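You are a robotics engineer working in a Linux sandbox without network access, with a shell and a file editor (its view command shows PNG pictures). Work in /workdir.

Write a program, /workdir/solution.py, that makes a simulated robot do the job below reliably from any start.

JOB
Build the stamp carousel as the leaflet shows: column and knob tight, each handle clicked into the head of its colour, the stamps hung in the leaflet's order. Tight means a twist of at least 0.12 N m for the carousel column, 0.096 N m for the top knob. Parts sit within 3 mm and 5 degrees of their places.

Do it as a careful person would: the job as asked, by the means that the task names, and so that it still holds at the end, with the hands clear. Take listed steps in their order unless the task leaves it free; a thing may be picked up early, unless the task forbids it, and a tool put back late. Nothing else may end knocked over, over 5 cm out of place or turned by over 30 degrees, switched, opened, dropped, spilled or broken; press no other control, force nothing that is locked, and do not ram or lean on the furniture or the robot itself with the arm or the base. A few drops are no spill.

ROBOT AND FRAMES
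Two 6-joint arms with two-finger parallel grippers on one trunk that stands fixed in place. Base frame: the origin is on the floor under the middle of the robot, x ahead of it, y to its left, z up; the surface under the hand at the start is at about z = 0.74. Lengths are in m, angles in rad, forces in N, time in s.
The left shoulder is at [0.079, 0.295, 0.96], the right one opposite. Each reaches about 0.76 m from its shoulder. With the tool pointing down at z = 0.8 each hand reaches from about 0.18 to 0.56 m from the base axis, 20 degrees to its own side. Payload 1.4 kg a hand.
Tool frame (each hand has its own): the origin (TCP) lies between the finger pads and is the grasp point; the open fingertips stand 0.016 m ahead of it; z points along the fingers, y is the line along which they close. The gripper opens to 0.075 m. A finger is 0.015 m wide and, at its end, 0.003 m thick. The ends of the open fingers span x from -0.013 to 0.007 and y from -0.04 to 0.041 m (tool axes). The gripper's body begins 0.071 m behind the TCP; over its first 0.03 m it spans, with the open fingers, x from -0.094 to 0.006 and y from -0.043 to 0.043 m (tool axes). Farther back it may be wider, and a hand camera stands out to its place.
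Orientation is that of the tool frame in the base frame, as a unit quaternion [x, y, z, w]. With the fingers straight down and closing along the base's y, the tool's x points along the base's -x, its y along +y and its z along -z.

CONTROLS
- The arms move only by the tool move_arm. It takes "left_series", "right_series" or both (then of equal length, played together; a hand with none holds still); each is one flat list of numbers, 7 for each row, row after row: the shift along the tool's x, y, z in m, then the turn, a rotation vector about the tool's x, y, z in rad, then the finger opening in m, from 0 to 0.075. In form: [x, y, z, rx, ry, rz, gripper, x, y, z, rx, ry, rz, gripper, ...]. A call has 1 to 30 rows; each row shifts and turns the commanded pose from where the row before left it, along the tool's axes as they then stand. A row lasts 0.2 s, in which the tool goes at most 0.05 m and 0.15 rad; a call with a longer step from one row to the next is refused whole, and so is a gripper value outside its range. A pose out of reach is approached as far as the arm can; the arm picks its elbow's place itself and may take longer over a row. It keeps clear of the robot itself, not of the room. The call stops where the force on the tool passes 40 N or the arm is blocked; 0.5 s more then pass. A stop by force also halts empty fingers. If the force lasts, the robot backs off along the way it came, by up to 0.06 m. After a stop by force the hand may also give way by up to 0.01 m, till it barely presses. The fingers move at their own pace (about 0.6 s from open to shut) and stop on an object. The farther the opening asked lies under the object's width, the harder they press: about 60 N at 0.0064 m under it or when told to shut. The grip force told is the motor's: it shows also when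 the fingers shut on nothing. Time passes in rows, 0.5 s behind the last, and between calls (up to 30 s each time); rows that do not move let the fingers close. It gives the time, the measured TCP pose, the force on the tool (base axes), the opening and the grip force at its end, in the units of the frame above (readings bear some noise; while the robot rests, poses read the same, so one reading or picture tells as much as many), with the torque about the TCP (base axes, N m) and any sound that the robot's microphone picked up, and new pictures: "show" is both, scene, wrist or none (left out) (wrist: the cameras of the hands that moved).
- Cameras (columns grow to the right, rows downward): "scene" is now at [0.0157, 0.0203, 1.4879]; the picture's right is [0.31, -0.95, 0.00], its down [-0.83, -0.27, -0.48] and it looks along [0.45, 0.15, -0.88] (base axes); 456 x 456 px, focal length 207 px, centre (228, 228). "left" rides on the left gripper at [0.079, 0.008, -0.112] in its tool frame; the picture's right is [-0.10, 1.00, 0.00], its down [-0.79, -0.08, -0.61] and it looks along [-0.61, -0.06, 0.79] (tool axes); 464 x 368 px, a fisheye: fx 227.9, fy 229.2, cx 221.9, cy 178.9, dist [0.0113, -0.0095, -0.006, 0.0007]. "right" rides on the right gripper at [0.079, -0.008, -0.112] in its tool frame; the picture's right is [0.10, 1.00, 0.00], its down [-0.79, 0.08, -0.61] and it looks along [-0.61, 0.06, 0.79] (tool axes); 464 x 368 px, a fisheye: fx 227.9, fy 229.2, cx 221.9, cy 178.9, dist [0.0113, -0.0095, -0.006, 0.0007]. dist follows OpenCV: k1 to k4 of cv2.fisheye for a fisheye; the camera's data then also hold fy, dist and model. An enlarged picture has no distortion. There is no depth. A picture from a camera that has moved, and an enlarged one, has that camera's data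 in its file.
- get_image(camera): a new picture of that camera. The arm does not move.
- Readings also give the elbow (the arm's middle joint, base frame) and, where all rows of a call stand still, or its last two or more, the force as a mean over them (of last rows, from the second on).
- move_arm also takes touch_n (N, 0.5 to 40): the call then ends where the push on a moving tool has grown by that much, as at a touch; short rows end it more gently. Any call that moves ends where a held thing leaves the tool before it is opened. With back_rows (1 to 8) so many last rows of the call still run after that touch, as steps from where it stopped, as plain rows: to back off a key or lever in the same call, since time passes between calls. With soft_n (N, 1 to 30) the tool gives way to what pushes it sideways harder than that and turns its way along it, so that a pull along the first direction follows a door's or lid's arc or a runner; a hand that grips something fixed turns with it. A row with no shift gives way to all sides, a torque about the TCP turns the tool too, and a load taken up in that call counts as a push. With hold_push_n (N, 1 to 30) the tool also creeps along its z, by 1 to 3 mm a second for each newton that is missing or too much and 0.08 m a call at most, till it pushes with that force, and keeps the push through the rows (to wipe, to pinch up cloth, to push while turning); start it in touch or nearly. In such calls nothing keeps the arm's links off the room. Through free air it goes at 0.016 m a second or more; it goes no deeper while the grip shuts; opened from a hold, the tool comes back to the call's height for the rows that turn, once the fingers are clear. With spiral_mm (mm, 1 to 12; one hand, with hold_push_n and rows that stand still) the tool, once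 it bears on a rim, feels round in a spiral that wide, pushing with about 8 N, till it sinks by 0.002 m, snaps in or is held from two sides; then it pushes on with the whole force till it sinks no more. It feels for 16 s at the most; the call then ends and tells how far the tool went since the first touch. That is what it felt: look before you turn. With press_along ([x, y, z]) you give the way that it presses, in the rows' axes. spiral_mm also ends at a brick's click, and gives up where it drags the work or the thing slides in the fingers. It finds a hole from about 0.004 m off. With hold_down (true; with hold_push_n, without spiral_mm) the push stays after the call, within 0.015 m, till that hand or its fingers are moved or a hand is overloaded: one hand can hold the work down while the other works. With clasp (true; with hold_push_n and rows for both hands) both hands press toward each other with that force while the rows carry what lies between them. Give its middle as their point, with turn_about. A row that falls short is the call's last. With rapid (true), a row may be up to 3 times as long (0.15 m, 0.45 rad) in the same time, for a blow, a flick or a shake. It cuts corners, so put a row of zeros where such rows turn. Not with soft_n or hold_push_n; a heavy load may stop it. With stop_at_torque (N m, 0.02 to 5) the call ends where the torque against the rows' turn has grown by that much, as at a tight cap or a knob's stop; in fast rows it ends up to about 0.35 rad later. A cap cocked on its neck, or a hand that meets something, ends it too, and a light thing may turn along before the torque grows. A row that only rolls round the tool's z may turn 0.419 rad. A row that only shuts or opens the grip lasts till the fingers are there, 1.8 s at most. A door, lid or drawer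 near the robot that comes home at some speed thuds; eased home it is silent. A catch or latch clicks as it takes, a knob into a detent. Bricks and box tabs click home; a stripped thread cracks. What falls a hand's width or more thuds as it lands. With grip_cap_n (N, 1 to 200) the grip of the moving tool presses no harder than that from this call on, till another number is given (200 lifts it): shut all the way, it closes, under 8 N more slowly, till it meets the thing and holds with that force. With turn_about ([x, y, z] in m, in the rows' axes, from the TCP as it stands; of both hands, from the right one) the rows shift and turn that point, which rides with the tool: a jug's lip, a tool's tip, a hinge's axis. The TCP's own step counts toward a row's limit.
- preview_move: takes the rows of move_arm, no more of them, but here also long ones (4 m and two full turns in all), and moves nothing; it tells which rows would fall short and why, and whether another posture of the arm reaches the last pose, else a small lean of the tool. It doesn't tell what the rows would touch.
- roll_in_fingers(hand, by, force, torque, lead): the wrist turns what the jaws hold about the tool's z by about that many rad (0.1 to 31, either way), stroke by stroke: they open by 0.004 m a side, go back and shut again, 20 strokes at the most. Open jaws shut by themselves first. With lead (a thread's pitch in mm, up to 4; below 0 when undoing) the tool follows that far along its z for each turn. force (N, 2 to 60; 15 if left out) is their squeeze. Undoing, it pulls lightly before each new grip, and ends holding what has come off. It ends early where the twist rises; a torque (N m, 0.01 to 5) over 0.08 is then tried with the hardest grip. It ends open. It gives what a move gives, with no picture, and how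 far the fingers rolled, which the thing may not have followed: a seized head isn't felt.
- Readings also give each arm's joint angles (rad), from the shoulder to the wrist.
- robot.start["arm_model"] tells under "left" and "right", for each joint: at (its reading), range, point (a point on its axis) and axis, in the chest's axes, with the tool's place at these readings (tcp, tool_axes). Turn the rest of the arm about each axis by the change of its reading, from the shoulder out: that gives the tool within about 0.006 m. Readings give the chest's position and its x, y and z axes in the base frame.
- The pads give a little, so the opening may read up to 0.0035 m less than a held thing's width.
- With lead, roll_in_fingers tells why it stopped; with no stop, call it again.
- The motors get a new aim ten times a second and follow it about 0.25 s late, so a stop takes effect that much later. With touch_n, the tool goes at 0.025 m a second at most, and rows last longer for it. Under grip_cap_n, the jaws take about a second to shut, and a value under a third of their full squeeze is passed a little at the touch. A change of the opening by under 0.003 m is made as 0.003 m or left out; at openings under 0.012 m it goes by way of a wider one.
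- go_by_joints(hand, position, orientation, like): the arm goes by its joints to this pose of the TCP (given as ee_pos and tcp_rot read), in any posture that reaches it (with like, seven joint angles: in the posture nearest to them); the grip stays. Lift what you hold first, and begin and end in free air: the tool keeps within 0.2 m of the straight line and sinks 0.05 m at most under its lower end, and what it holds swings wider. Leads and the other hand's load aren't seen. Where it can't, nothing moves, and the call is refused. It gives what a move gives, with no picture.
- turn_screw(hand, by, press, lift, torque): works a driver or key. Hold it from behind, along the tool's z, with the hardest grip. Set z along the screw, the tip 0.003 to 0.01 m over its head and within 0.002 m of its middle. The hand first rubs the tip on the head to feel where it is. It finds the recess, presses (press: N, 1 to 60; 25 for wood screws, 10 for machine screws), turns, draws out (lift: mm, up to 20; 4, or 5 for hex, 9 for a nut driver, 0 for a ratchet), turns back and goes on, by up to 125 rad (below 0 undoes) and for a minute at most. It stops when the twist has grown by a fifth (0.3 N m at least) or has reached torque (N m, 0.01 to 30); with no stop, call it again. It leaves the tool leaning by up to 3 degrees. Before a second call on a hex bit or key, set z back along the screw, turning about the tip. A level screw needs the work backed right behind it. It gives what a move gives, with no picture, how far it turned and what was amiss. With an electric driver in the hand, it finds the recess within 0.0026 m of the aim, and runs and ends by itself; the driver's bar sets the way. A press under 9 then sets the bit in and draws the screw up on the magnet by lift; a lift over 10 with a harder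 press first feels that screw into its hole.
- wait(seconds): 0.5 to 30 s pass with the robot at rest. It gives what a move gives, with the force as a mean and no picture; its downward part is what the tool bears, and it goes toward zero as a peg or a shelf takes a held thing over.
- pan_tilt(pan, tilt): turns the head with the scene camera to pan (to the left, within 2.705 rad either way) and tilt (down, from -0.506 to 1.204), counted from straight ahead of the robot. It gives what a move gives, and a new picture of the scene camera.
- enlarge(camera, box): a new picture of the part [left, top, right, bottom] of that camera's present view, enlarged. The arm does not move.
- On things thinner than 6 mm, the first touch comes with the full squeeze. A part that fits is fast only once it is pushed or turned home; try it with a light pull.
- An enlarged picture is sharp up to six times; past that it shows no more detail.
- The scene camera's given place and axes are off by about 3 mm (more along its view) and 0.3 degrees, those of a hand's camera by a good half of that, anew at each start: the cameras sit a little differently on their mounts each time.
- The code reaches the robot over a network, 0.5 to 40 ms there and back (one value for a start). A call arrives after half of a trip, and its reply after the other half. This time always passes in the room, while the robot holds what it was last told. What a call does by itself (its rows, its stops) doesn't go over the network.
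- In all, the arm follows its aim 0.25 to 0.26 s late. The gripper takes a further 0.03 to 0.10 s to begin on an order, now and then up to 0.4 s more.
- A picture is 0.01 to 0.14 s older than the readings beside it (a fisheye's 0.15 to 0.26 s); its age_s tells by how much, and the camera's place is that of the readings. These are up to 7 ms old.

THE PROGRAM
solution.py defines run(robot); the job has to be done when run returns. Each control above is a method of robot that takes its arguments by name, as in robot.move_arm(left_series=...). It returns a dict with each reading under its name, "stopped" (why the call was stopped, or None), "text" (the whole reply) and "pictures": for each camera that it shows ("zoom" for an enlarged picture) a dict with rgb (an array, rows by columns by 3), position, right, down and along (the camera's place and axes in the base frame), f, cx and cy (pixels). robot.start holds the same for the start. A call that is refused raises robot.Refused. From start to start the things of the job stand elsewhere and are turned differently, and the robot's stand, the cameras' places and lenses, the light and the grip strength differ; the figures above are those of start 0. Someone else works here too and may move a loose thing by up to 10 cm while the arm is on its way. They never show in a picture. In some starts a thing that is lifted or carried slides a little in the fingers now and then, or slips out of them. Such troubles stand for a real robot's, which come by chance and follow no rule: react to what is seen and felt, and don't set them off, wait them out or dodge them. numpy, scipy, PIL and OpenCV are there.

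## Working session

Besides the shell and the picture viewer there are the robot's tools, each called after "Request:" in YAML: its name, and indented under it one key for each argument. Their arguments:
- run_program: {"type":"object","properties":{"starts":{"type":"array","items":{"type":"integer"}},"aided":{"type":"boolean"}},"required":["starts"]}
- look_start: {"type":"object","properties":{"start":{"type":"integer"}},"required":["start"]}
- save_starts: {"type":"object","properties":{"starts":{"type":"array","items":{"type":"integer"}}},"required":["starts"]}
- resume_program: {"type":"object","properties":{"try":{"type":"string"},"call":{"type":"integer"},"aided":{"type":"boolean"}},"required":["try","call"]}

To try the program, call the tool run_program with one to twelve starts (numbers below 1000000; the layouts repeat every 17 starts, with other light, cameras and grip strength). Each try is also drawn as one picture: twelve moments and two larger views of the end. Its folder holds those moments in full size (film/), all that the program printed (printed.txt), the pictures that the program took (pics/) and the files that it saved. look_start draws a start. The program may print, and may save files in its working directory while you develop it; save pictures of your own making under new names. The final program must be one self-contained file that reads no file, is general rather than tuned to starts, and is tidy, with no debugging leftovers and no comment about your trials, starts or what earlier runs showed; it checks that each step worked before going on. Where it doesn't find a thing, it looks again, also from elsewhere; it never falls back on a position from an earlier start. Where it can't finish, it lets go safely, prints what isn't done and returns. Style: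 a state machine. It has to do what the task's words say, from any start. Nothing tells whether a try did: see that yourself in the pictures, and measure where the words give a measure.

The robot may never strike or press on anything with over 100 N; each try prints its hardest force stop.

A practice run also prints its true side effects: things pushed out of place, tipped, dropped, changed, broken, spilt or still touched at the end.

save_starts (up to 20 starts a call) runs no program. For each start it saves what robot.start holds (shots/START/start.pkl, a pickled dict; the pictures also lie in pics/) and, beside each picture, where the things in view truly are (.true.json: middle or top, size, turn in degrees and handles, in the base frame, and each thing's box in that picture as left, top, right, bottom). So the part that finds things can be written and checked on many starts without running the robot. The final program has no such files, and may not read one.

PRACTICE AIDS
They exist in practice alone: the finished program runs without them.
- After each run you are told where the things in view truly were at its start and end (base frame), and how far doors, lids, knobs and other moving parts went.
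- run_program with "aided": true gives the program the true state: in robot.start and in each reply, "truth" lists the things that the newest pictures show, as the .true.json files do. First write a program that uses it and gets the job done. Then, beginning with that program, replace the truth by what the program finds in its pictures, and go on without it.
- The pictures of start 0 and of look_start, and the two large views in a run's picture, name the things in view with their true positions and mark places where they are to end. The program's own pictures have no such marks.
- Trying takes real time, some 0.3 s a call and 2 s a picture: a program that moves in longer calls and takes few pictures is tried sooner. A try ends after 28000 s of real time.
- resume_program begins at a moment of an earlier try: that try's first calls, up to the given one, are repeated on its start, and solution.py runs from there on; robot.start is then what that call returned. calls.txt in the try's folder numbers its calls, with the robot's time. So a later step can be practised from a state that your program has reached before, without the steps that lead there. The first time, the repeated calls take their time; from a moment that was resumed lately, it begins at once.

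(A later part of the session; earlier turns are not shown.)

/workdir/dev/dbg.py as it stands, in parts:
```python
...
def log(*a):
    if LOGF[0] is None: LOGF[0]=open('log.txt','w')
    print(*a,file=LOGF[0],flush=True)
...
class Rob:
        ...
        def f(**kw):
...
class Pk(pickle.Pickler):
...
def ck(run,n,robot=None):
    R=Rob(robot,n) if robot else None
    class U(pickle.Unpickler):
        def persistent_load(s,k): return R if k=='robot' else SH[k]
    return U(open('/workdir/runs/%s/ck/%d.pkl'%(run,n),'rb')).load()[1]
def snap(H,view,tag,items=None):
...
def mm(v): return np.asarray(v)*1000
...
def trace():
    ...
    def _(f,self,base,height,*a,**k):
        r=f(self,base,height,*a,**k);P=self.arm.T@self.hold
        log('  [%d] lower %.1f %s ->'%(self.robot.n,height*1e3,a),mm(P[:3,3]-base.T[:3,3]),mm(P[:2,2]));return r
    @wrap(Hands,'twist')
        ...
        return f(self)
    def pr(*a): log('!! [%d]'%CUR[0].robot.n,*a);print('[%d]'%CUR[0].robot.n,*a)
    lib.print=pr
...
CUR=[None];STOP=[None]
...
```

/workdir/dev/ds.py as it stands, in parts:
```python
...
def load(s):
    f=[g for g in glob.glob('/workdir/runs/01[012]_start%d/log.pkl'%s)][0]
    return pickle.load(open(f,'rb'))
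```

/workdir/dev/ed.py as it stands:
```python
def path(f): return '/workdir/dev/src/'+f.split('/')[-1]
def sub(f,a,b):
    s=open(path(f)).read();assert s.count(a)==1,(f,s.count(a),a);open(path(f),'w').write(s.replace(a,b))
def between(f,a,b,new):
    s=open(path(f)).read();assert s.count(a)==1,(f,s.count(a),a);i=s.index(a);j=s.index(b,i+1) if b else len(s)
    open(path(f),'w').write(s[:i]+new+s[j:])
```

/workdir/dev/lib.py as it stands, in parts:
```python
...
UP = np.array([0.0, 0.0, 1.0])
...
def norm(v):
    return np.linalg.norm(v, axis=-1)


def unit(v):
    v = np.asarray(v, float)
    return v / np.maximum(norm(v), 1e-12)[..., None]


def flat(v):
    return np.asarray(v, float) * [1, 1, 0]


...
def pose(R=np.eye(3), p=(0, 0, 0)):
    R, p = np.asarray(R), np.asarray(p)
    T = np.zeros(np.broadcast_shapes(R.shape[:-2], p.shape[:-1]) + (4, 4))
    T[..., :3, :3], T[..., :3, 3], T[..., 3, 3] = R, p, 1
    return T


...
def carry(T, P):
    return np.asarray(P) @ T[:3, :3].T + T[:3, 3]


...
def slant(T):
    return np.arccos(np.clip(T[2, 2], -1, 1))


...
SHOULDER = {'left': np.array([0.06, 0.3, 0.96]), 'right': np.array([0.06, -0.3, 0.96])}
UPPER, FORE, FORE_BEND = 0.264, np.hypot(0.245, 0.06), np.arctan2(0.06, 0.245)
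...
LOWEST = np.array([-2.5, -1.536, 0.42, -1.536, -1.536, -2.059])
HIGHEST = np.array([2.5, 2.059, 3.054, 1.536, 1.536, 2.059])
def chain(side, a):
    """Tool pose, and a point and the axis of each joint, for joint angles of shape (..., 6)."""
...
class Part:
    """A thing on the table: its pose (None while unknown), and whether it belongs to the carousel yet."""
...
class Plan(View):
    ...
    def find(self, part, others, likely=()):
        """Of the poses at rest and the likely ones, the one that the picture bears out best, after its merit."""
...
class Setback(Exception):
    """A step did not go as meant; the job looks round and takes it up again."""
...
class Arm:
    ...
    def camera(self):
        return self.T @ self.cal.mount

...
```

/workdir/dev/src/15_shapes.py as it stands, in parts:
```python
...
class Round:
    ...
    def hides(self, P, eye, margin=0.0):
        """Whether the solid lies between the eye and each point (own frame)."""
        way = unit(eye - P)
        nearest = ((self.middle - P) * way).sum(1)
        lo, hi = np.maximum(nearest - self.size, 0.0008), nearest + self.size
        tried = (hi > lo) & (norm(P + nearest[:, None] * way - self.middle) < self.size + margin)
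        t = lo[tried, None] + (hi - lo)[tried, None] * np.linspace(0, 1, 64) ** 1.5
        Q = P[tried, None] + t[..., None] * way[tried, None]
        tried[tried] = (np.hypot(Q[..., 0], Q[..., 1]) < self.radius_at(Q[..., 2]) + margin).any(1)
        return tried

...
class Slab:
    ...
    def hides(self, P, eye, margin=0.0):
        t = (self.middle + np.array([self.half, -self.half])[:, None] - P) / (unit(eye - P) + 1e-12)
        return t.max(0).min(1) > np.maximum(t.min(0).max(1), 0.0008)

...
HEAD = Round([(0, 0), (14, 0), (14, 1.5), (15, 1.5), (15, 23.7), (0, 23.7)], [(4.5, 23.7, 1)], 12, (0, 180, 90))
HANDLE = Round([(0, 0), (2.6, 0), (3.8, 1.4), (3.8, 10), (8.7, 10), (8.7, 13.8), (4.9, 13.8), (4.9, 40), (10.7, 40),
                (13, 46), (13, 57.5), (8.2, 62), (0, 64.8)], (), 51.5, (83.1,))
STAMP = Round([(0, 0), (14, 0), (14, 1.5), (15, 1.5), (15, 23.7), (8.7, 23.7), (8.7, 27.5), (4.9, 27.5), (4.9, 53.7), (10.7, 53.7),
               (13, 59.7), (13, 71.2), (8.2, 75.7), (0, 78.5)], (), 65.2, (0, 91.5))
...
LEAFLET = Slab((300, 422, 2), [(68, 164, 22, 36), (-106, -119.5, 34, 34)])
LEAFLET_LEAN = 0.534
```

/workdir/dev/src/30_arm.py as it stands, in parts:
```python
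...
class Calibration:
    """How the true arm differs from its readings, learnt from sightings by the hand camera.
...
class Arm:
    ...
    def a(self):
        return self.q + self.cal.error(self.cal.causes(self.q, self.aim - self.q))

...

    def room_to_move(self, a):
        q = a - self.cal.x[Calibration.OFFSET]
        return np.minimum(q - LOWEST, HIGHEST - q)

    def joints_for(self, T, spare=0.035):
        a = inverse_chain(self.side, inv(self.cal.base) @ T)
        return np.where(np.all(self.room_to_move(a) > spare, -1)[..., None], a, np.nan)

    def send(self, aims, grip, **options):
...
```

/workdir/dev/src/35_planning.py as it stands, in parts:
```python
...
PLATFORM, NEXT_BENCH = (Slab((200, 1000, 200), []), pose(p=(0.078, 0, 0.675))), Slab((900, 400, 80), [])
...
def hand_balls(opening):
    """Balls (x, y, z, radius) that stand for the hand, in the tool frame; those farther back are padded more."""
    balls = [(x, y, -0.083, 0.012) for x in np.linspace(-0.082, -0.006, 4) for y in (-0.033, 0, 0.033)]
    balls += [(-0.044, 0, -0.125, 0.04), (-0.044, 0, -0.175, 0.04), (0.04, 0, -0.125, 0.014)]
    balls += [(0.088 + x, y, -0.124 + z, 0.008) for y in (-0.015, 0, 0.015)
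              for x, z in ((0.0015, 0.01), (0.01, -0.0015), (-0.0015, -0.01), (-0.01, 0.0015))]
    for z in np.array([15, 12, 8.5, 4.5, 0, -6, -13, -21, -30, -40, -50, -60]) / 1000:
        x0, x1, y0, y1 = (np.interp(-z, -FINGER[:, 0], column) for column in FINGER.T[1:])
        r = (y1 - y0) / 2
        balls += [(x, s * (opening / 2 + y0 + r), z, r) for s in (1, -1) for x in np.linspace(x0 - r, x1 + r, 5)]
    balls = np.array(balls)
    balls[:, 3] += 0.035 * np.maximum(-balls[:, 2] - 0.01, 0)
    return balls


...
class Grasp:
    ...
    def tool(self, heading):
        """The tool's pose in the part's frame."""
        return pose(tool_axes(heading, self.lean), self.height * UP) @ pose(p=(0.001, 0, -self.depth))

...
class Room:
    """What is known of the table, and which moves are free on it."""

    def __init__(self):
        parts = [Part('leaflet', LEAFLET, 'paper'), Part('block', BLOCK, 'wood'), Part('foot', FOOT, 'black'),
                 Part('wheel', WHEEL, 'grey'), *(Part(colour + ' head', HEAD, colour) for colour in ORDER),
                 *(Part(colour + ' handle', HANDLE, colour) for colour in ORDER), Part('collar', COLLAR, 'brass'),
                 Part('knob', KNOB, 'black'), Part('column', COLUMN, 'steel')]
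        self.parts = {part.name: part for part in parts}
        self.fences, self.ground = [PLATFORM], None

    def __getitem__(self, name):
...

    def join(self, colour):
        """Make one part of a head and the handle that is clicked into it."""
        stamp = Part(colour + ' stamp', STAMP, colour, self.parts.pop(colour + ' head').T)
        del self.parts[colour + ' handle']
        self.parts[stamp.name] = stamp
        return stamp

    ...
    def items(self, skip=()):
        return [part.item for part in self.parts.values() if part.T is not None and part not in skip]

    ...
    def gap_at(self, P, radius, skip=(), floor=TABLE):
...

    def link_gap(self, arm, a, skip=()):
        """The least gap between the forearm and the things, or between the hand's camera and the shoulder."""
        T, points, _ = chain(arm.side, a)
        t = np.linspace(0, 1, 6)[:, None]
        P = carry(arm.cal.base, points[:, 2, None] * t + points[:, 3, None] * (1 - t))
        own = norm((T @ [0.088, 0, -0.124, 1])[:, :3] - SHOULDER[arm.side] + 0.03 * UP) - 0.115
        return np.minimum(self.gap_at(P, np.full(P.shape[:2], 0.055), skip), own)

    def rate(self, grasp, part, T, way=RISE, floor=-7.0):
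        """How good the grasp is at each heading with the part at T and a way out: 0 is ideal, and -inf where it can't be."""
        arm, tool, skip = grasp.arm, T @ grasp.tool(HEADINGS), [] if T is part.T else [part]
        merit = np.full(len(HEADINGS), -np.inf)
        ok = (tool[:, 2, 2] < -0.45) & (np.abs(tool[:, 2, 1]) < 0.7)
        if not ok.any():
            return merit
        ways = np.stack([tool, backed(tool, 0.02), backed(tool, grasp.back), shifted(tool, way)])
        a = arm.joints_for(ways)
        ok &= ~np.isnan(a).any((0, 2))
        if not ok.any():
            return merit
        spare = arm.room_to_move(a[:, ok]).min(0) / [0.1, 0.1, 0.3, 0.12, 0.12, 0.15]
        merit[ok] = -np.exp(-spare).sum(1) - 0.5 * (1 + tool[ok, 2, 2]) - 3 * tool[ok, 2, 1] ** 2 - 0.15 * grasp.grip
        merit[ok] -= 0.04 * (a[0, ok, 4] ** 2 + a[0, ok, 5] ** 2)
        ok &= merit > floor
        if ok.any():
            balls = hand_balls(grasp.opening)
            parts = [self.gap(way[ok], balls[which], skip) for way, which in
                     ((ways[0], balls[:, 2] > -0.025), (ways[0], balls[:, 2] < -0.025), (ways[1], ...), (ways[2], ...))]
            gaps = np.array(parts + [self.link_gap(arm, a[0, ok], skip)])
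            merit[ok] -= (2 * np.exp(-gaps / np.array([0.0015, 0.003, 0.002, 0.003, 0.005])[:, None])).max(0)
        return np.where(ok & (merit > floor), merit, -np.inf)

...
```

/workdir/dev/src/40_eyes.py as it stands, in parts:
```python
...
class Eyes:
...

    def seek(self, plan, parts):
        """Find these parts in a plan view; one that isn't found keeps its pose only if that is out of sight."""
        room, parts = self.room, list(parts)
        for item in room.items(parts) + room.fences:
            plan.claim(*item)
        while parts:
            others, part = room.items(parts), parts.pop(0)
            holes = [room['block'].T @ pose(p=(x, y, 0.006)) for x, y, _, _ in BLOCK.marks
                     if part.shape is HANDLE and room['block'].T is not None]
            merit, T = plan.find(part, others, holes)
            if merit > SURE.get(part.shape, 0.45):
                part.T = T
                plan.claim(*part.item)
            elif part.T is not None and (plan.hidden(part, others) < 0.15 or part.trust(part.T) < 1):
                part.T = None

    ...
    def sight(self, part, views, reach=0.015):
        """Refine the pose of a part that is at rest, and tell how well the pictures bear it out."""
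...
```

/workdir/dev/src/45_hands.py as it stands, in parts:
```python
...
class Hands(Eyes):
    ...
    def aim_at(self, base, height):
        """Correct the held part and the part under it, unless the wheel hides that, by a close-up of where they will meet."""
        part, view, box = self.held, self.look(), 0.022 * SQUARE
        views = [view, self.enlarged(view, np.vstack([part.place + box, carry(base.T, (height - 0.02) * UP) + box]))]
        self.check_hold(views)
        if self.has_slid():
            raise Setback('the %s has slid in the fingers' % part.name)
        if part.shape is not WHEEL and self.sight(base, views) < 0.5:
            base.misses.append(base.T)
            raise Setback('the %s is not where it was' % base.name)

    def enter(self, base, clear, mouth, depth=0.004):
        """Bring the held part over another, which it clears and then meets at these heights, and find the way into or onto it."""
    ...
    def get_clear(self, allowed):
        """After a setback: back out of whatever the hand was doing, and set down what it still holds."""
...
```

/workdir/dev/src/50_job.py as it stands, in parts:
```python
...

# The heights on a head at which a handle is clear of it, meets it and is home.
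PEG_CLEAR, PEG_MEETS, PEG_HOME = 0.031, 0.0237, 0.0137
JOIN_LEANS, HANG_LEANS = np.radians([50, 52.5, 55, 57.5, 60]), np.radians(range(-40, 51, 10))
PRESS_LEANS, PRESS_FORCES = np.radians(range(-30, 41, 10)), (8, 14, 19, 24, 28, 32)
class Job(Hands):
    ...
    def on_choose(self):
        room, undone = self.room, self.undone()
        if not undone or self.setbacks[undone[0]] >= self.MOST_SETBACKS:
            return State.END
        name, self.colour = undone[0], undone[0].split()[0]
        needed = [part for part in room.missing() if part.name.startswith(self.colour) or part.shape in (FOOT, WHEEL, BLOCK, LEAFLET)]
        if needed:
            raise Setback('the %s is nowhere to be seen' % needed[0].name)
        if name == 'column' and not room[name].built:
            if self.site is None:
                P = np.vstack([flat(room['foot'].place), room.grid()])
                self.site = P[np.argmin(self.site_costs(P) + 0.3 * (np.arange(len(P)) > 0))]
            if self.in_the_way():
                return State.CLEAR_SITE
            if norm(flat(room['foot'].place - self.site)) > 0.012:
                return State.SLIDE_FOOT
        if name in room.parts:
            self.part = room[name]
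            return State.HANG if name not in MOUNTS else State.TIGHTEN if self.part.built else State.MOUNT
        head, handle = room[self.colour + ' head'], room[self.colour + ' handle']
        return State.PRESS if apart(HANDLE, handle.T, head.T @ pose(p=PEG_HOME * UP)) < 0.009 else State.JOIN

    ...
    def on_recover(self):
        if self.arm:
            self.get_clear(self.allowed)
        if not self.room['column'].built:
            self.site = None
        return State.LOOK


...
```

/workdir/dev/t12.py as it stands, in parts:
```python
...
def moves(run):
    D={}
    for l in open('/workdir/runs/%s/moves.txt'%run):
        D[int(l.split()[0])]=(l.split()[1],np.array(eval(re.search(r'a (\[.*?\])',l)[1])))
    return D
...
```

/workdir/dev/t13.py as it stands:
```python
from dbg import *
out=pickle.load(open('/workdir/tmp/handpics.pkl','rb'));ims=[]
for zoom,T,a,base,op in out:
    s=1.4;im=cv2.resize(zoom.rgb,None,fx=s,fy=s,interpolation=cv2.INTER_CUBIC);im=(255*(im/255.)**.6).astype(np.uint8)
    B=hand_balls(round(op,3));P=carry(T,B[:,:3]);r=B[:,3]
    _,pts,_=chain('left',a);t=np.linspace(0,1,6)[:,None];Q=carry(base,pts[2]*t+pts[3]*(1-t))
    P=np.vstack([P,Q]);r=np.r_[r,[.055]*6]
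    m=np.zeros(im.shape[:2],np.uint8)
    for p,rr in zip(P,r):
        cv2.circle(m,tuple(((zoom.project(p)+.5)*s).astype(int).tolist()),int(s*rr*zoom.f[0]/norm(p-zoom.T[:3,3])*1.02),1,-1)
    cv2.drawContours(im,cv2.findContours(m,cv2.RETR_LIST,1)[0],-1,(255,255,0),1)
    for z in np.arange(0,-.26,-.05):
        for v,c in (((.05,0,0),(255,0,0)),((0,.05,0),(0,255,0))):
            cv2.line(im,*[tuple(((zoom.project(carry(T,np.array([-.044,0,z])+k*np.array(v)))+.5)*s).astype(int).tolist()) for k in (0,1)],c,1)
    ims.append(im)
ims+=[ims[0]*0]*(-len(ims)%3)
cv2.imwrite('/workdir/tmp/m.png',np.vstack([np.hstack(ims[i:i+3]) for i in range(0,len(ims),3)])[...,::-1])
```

```bash
cd /workdir/dev
cat > /tmp/e.py <<'EOF'
import sys; sys.path.insert(0,'/workdir/dev')
from ed import *
between('30_arm.py',"    def room_to_move(","    def joints_for(",'''    def room_to_move(self, a):
        """How far each joint is from its ends. The straighter the elbow, the farther the wrist may be from where it is read."""
        q = a - self.cal.x[Calibration.OFFSET]
        room = np.minimum(np.minimum(q, a) - LOWEST, HIGHEST - np.maximum(q, a))
        room[..., 3] -= 0.04 / np.maximum(a[..., 2] - FORE_BEND, 0.2)
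        return room

''')
between('35_planning.py',"    def link_gap(","    def rate(",'''    def link_gap(self, arm, a, skip=()):
        """The least gap between the forearm or the wrist's motor and the things, or between the hand's camera and the shoulder."""
        T, points, axes = chain(arm.side, a)
        t, out = np.linspace(0, 1, 6)[:, None], np.array([0.02, 0.05])[:, None]
        P = np.hstack([points[:, 2, None] * t + points[:, 3, None] * (1 - t), points[:, 4, None] + axes[:, 4, None] * out])
        gap = self.gap_at(carry(arm.cal.base, P), np.tile([0.055] * 6 + [0.045] * 2, (len(a), 1)), skip)
        return np.minimum(gap, norm((T @ [0.088, 0, -0.124, 1])[:, :3] - SHOULDER[arm.side] + 0.03 * UP) - 0.115)

''')
sub('35_planning.py',"(0.04, 0, -0.125, 0.014)]","(0.04, 0, -0.125, 0.014), (-0.08, 0, -0.108, 0.02)]")
sub('15_shapes.py',"np.maximum(nearest - self.size, 0.0008), nearest + self.size","np.maximum(nearest - self.size, 0.0008), np.minimum(nearest + self.size, norm(eye - P))")
sub('15_shapes.py',"        return t.max(0).min(1) > np.maximum(","        return np.minimum(t.max(0).min(1), norm(eye - P)) > np.maximum(")
s=open('/workdir/dev/t13.py').read()
s=s.replace("_,pts,_=chain","_,pts,ax=chain").replace("P=np.vstack([P,Q]);r=np.r_[r,[.055]*6]","P=np.vstack([P,Q,carry(base,pts[4]+ax[4]*np.array([.02,.05])[:,None])]);r=np.r_[r,[.055]*6,.045,.045]").replace("in out:","in out[:1]+out[3:5]:")
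open('/workdir/dev/t13.py','w').write(s)
EOF
python3 /tmp/e.py; python3 build.py; python3 t13.py; python3 - <<'EOF'
from t12 import *
J=ck('052_start45',483);a=moves('052_start45');print([J.room.link_gap(J.left,a[n][1][None]) for n in (486-2 if 484 in a else 485,487,494,495) if n in a])
EOF
cd ../runs; sed -n '/take purple handle/,$p' 052_start46/log.txt | head -50 | cut -c1-150
```

```text
[array([0.002]), array([-0.005]), array([-0.007]), array([-0.008])]
  [1074] take purple handle left grip 0 lean 125 merit -0.26 at [573.4  38.7 753.6]
  [1077] locate(0) 0.33 [ 0.2  0.1  0.1 -0.4 -0.2  0.8]
  [1077] locate(12) 0.33 [ 0.3  0.1  0.2 -0.5 -0.3  1. ]
  [1077] sight purple handle 0.30 [0. 0. 0. 0.]
  [1077] took: opening 36.0 (width 26.0)
!! [1077] Setback: the purple handle is not where it was
== [1077] RECOVER ['purple stamp']  robot 2054 s, real 2856 s
== [1077] LOOK ['purple stamp']  robot 2054 s, real 2856 s
  [1088] sight foot 0.86 [-0. -0.  0.  0.]
  [1088] wheel tilt 3 stamps [-0.1  1.  -0. ] [ 0.3 -0.6  0.1] [ 0.7 -0.9  0.1] [-0.6 -0.1  0. ] [-1.1  0.4  0.1]
  [1088] sought purple handle: (array([573.3,  38.5, 753.6]), 'tilt 83', 'moved 0.4')
== [1088] JOIN ['purple stamp']  robot 2066 s, real 2876 s
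  [1088] take purple handle left grip 0 lean 125 merit -0.26 at [573.3  38.5 753.6]
  [1091] locate(0) 0.67 [ 0.1 -0.   0.3 -1.1 -0.3  0.3]
  [1091] sight purple handle 0.30 [0. 0. 0. 0.]
  [1091] took: opening 36.0 (width 26.0)
!! [1091] Setback: the purple handle is not where it was
== [1091] RECOVER ['purple stamp']  robot 2089 s, real 2903 s
== [1091] LOOK ['purple stamp']  robot 2089 s, real 2903 s
  [1102] sight foot 0.86 [-0.  -0.   0.   0.1]
  [1102] wheel tilt 4 stamps [-0.1  1.  -0. ] [ 0.3 -0.6  0.1] [ 0.7 -0.9  0.1] [-0.7 -0.1  0. ] [-1.1  0.4  0.1]
  [1102] sought purple handle: None
  [1104] locate(0) 0.93 [ 0.2 -0.   0.2 -0.6  0.2 -0.5]
  [1107] sought purple handle: None
!! [1108] Setback: the purple handle is nowhere to be seen
== [1108] RECOVER ['purple stamp']  robot 2118 s, real 2937 s
== [1108] LOOK ['purple stamp']  robot 2118 s, real 2937 s
  [1117] sight foot 0.86 [ 0.  -0.   0.  -0.1]
  [1117] wheel tilt 3 stamps [-0.1  1.  -0. ] [ 0.4 -0.6  0.1] [ 0.7 -0.9  0.1] [-0.6 -0.1  0. ] [-1.1  0.4  0.1]
  [1117] sought purple handle: None
  [1119] locate(0) 0.92 [ 0.2 -0.2  0.1 -1.   0.1 -0.4]
  [1122] sought purple handle: None
!! [1123] Setback: the purple handle is nowhere to be seen
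== [1123] RECOVER ['purple stamp']  robot 2134 s, real 2959 s
== [1123] LOOK ['purple stamp']  robot 2134 s, real 2959 s
  [1132] sight foot 0.85 [-0.   0.   0.   0.1]
  [1132] wheel tilt 3 stamps [-0.1  1.  -0. ] [ 0.3 -0.6  0.1] [ 0.7 -0.9  0.1] [-0.6 -0.2  0. ] [-1.1  0.4  0.1]
  [1132] sought purple handle: None
  [1134] locate(0) 0.94 [ 0.2 -0.3  0.2 -1.2 -0.  -0.5]
  [1137] sought purple handle: None
!! [1138] Setback: the purple handle is nowhere to be seen
== [1138] RECOVER ['purple stamp']  robot 2151 s, real 2980 s
== [1138] LOOK ['purple stamp']  robot 2151 s, real 2980 s
  [1147] sight foot 0.85 [-0. -0.  0. -0.]
  [1147] wheel tilt 3 stamps [-0.1  1.  -0. ] [ 0.3 -0.6  0.1] [ 0.7 -0.9  0.1] [-0.6 -0.1  0. ] [-1.1  0.4  0.1]
  [1147] sought purple handle: None
  [1149] locate(0) 0.92 [ 0.1  0.1 -0.  -0.3 -0.2 -0.7]
  [1152] sought purple handle: None
!! [1153] Setback: the purple handle is nowhere to be seen
== [1153] RECOVER ['purple stamp']  robot 2167 s, real 3002 s
```

View /workdir/tmp/m.png

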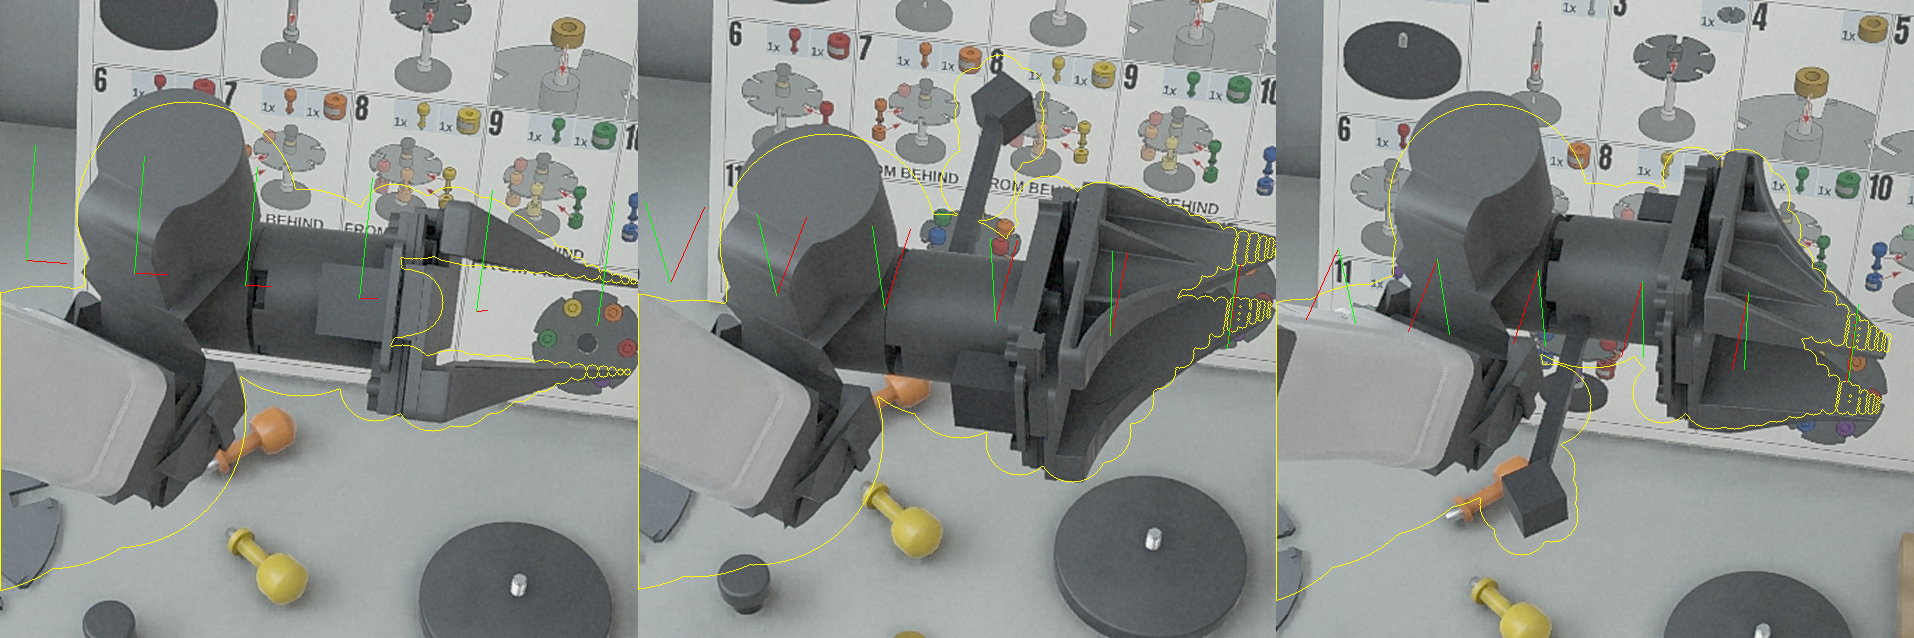

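```bash
cd /workdir/dev; cat t8.py | head -30; cat > /tmp/e.py <<'EOF'
import sys; sys.path.insert(0,'/workdir/dev')
from ed import *
sub('35_planning.py',"""np.array([0.02, 0.05])[:, None]
        P = np.hstack([points[:, 2, None] * t + points[:, 3, None] * (1 - t), points[:, 4, None] + axes[:, 4, None] * out])
""","""np.array([(0.025, 0.01), (0.055, 0.01)])
        P = np.hstack([points[:, 2, None] * t + points[:, 3, None] * (1 - t), points[:, 4, None] + out @ axes[:, 4:]])
""")
sub('35_planning.py',"[0.045] * 2","[0.043] * 2")
sub('35_planning.py',"        self.fences, self.ground = [PLATFORM], None\n","        self.fences, self.ground, self.shunned = [PLATFORM], None, []\n")
sub('35_planning.py',"""        ok &= merit > floor
""","""        for bad in self.shunned:
            merit -= np.exp(-(norm(tool[:, :3, 3] - bad[:3, 3]) / 0.12) ** 2 - 4 * np.square(tool - bad)[:, :3, :3].sum((1, 2)))
        ok &= merit > floor
""")
sub('35_planning.py','''    """What is known of the table, and which moves are free on it."""''','''    """What is known of the table, and which moves are free on it. Tool poses at which a step went wrong are shunned."""''')
sub('50_job.py',"""        if self.arm:
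            self.get_clear(self.allowed)
""","""        if self.arm:
            self.room.shunned.append(self.arm.T)
            self.get_clear(self.allowed)
""")
sub('50_job.py',"""        if needed:
            raise""","""        if not self.setbacks[name]:
            room.shunned = []
        if needed:
            needed[0].misses = []
            raise""")
sub('40_eyes.py',"""    def seek(self, plan, parts):
        \"\"\"Find these parts in a plan view; one that isn't found keeps its pose only if that is out of sight.\"\"\"
        room, parts = self.room, list(parts)
""","""    def paired(self, plan, part):
        \"\"\"Whether a head or a handle is found with the handle standing in the head, where each hides much of the other.\"\"\"
        if part.shape not in (HEAD, HANDLE):
            return False
        head, handle = self.room.halves(part.colour)
        merit, T = plan.find(Part('', STAMP, part.colour), self.room.items([head, handle]))
        if merit < 0.6 or slant(T) > 0.1:
            return False
        head.T, handle.T = T, T @ pose(p=(PEG_HOME + 0.001) * UP)
        return True

    def seek(self, plan, parts):
        \"\"\"Find these parts in a plan view; one that isn't found keeps its pose only if that is out of sight.\"\"\"
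        room, parts = self.room, [part for part in parts if not self.paired(plan, part)]
""")
sub('35_planning.py',"""    def join(self, colour):""","""    def halves(self, colour):
        return self[colour + ' head'], self[colour + ' handle']

    def join(self, colour):""")
s=open(path('50_job.py')).read().replace("room[self.colour + ' head'], room[self.colour + ' handle']","room.halves(self.colour)")
s=s.replace("""# The heights on a head at which a handle is clear of it, meets it and is home.
PEG_CLEAR, PEG_MEETS, PEG_HOME = 0.031, 0.0237, 0.0137
JOIN""","JOIN")
open(path('50_job.py'),'w').write(s)
sub('15_shapes.py',"LEAFLET_LEAN = 0.534\n","""LEAFLET_LEAN = 0.534

# The heights on a head at which a handle is clear of it, meets it and is home.
PEG_CLEAR, PEG_MEETS, PEG_HOME = 0.031, 0.0237, 0.0137
""")
sub('45_hands.py',"""            raise Setback('the %s is not where it was' % base.name)
""","""            raise Setback('the %s is not where it was' % base.name)
        base.misses = []
""")
s=open('/workdir/dev/dbg.py').read()
s=s.replace("""        r=f(self,base,height,*a,**k);P=self.arm.T@self.hold
        log('  [%d] lower %.1f %s ->'%(self.robot.n,height*1e3,a),mm(P[:3,3]-base.T[:3,3]),mm(P[:2,2]));return r""","""        Q=self.arm.T@self.hold;r=f(self,base,height,*a,**k);P=self.arm.T@self.hold
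        v=unit(flat(Q[:3,3]-self.arm.camera[:3,3]));d=Q[:3,3]-base.T[:3,3]
        log('  [%d] lower %.1f %s ->'%(self.robot.n,height*1e3,a),mm(P[:3,3]-base.T[:3,3]),mm(P[:2,2]),'from',mm([d@v,np.cross(v,d)[2],d[2]]),mm(Q[:2,2]));return r""")
s=s.replace("    def pr(*a)","    if not hasattr(CUR[0],'x'): pass\n    def pr(*a)") if 0 else s
s=s.replace("    return U(open('/workdir/runs/%s/ck/%d.pkl'%(run,n),'rb')).load()[1]","    J=U(open('/workdir/runs/%s/ck/%d.pkl'%(run,n),'rb')).load()[1];J.room.__dict__.setdefault('shunned',[]);return J")
open('/workdir/dev/dbg.py','w').write(s)
EOF
python3 /tmp/e.py; python3 build.py; python3 chk.py
```

```text
from dbg import *
import glob
def plans(run):
    D='/workdir/runs/%s/pics/'%run
    files=sorted(glob.glob(D+'*.png'),key=lambda f:int(os.path.basename(f).split('_')[0]))
    scenes=[i for i,f in enumerate(files) if 'scene' in f][1:]
    looks=[int(l.split()[1][1:-1]) for l in open('/workdir/runs/%s/log.txt'%run) if l.startswith('==') and ' LOOK ' in l]
    return {n:files[i:i+9] for n,i in zip(looks,scenes)}
if __name__=='__main__':
  run='047_start10';P=plans(run)
  for n in (243,285):
    J=ck(run,n);plan=Plan([View(pic(f)) for f in P[n]]);k=J.room['knob'];mask=plan.paint_of(k)
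    m,T=plan.judge(*k.item,J.room.items([k]),mask);w,cov=plan.cover(KNOB.blocks(),T)
    h=plan.hsv[w][cov>0]
    print(n,m,plan.filling(mask,KNOB,T),plan.agreement(KNOB,T),plan.grey,np.percentile(h[:,2],[10,50,90])*100,np.percentile(h[:,1],[10,50,90])*100,np.median(plan.hsv[w][cov==0][:,2]))
    im=np.hstack([plan.rgb[w],255*np.dstack([mask[w]]*3),draw(plan,[(KNOB,T)],scale=1)[w]]).astype(np.uint8)
    cv2.imwrite('/workdir/tmp/k%d.png'%n,cv2.resize(im,None,fx=6,fy=6,interpolation=cv2.INTER_NEAREST)[...,::-1])
attrs never set set()
longest line 146 lines 2199
```

```bash
cd /workdir; ls; cd dev; ls; wc -l src/*.py; cat ../solution.py
```

```text
dev
mont.py
pics
runs
shots
solution.py
start0
tmp
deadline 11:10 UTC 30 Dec
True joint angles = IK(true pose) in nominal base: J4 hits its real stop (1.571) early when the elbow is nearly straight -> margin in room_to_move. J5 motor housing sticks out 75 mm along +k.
__pycache__
build.py
calb.py
chk.py
colb.py
colb2.py
dbg.py
dbg_old.py
ds.py
dv.py
ed.py
exp.py
fake.py
fr.py
hand.py
kin.py
kin0.py
lay.py
lib.py
pl.py
rect.py
shapefit.py
shapes.py
src
src_old1
summ.py
t.py
t10.py
t11.py
t12.py
t13.py
t2.py
t3.py
t4.py
t5.py
t6.py
t7.py
t8.py
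t9.py
vis.py
   201 src/10_geometry.py
   190 src/15_shapes.py
   254 src/20_vision.py
   192 src/25_finding.py
   236 src/30_arm.py
   275 src/35_planning.py
   173 src/40_eyes.py
   309 src/45_hands.py
   355 src/50_job.py
  2185 total
import sys
sys.path.insert(0,'/workdir/dev')
from dbg import *
np.set_printoptions(precision=3)
def run(robot):
    R=Rob(robot)
    for side in ('right','left'):
        arm=Arm(R,side);s=1 if side=='right' else -1
        for q in ([.1,.8,.8,1.2,-.08,.21],[.1,.8,.8,1.2,0,0],[.1,.8,.8,1.2,.08,-.21],[.1,.8,.8,1.2,0,1.2],[.1,.3,1.4,1.2,-.08,.21],[.1,.8,.55,1.2,0,0],[.1,1.2,.6,1.2,0,0]):
            q=np.array(q)*[s,1,1,1,s,s];arm.move(arm.paced([q]));out=[]
            for j in (1.53,):
                q[3]=j;arm.send(arm.paced([q]),.05);out.append(arm.q[3])
            print(side,q,arm.q-q,np.array(arm.reply[side+'_ft_torque']),np.array(arm.reply[side+'_wrist_force']),arm.reply['text'].split('clock')[0][:100])
        arm.move(arm.paced([PARKED[side]]))
```

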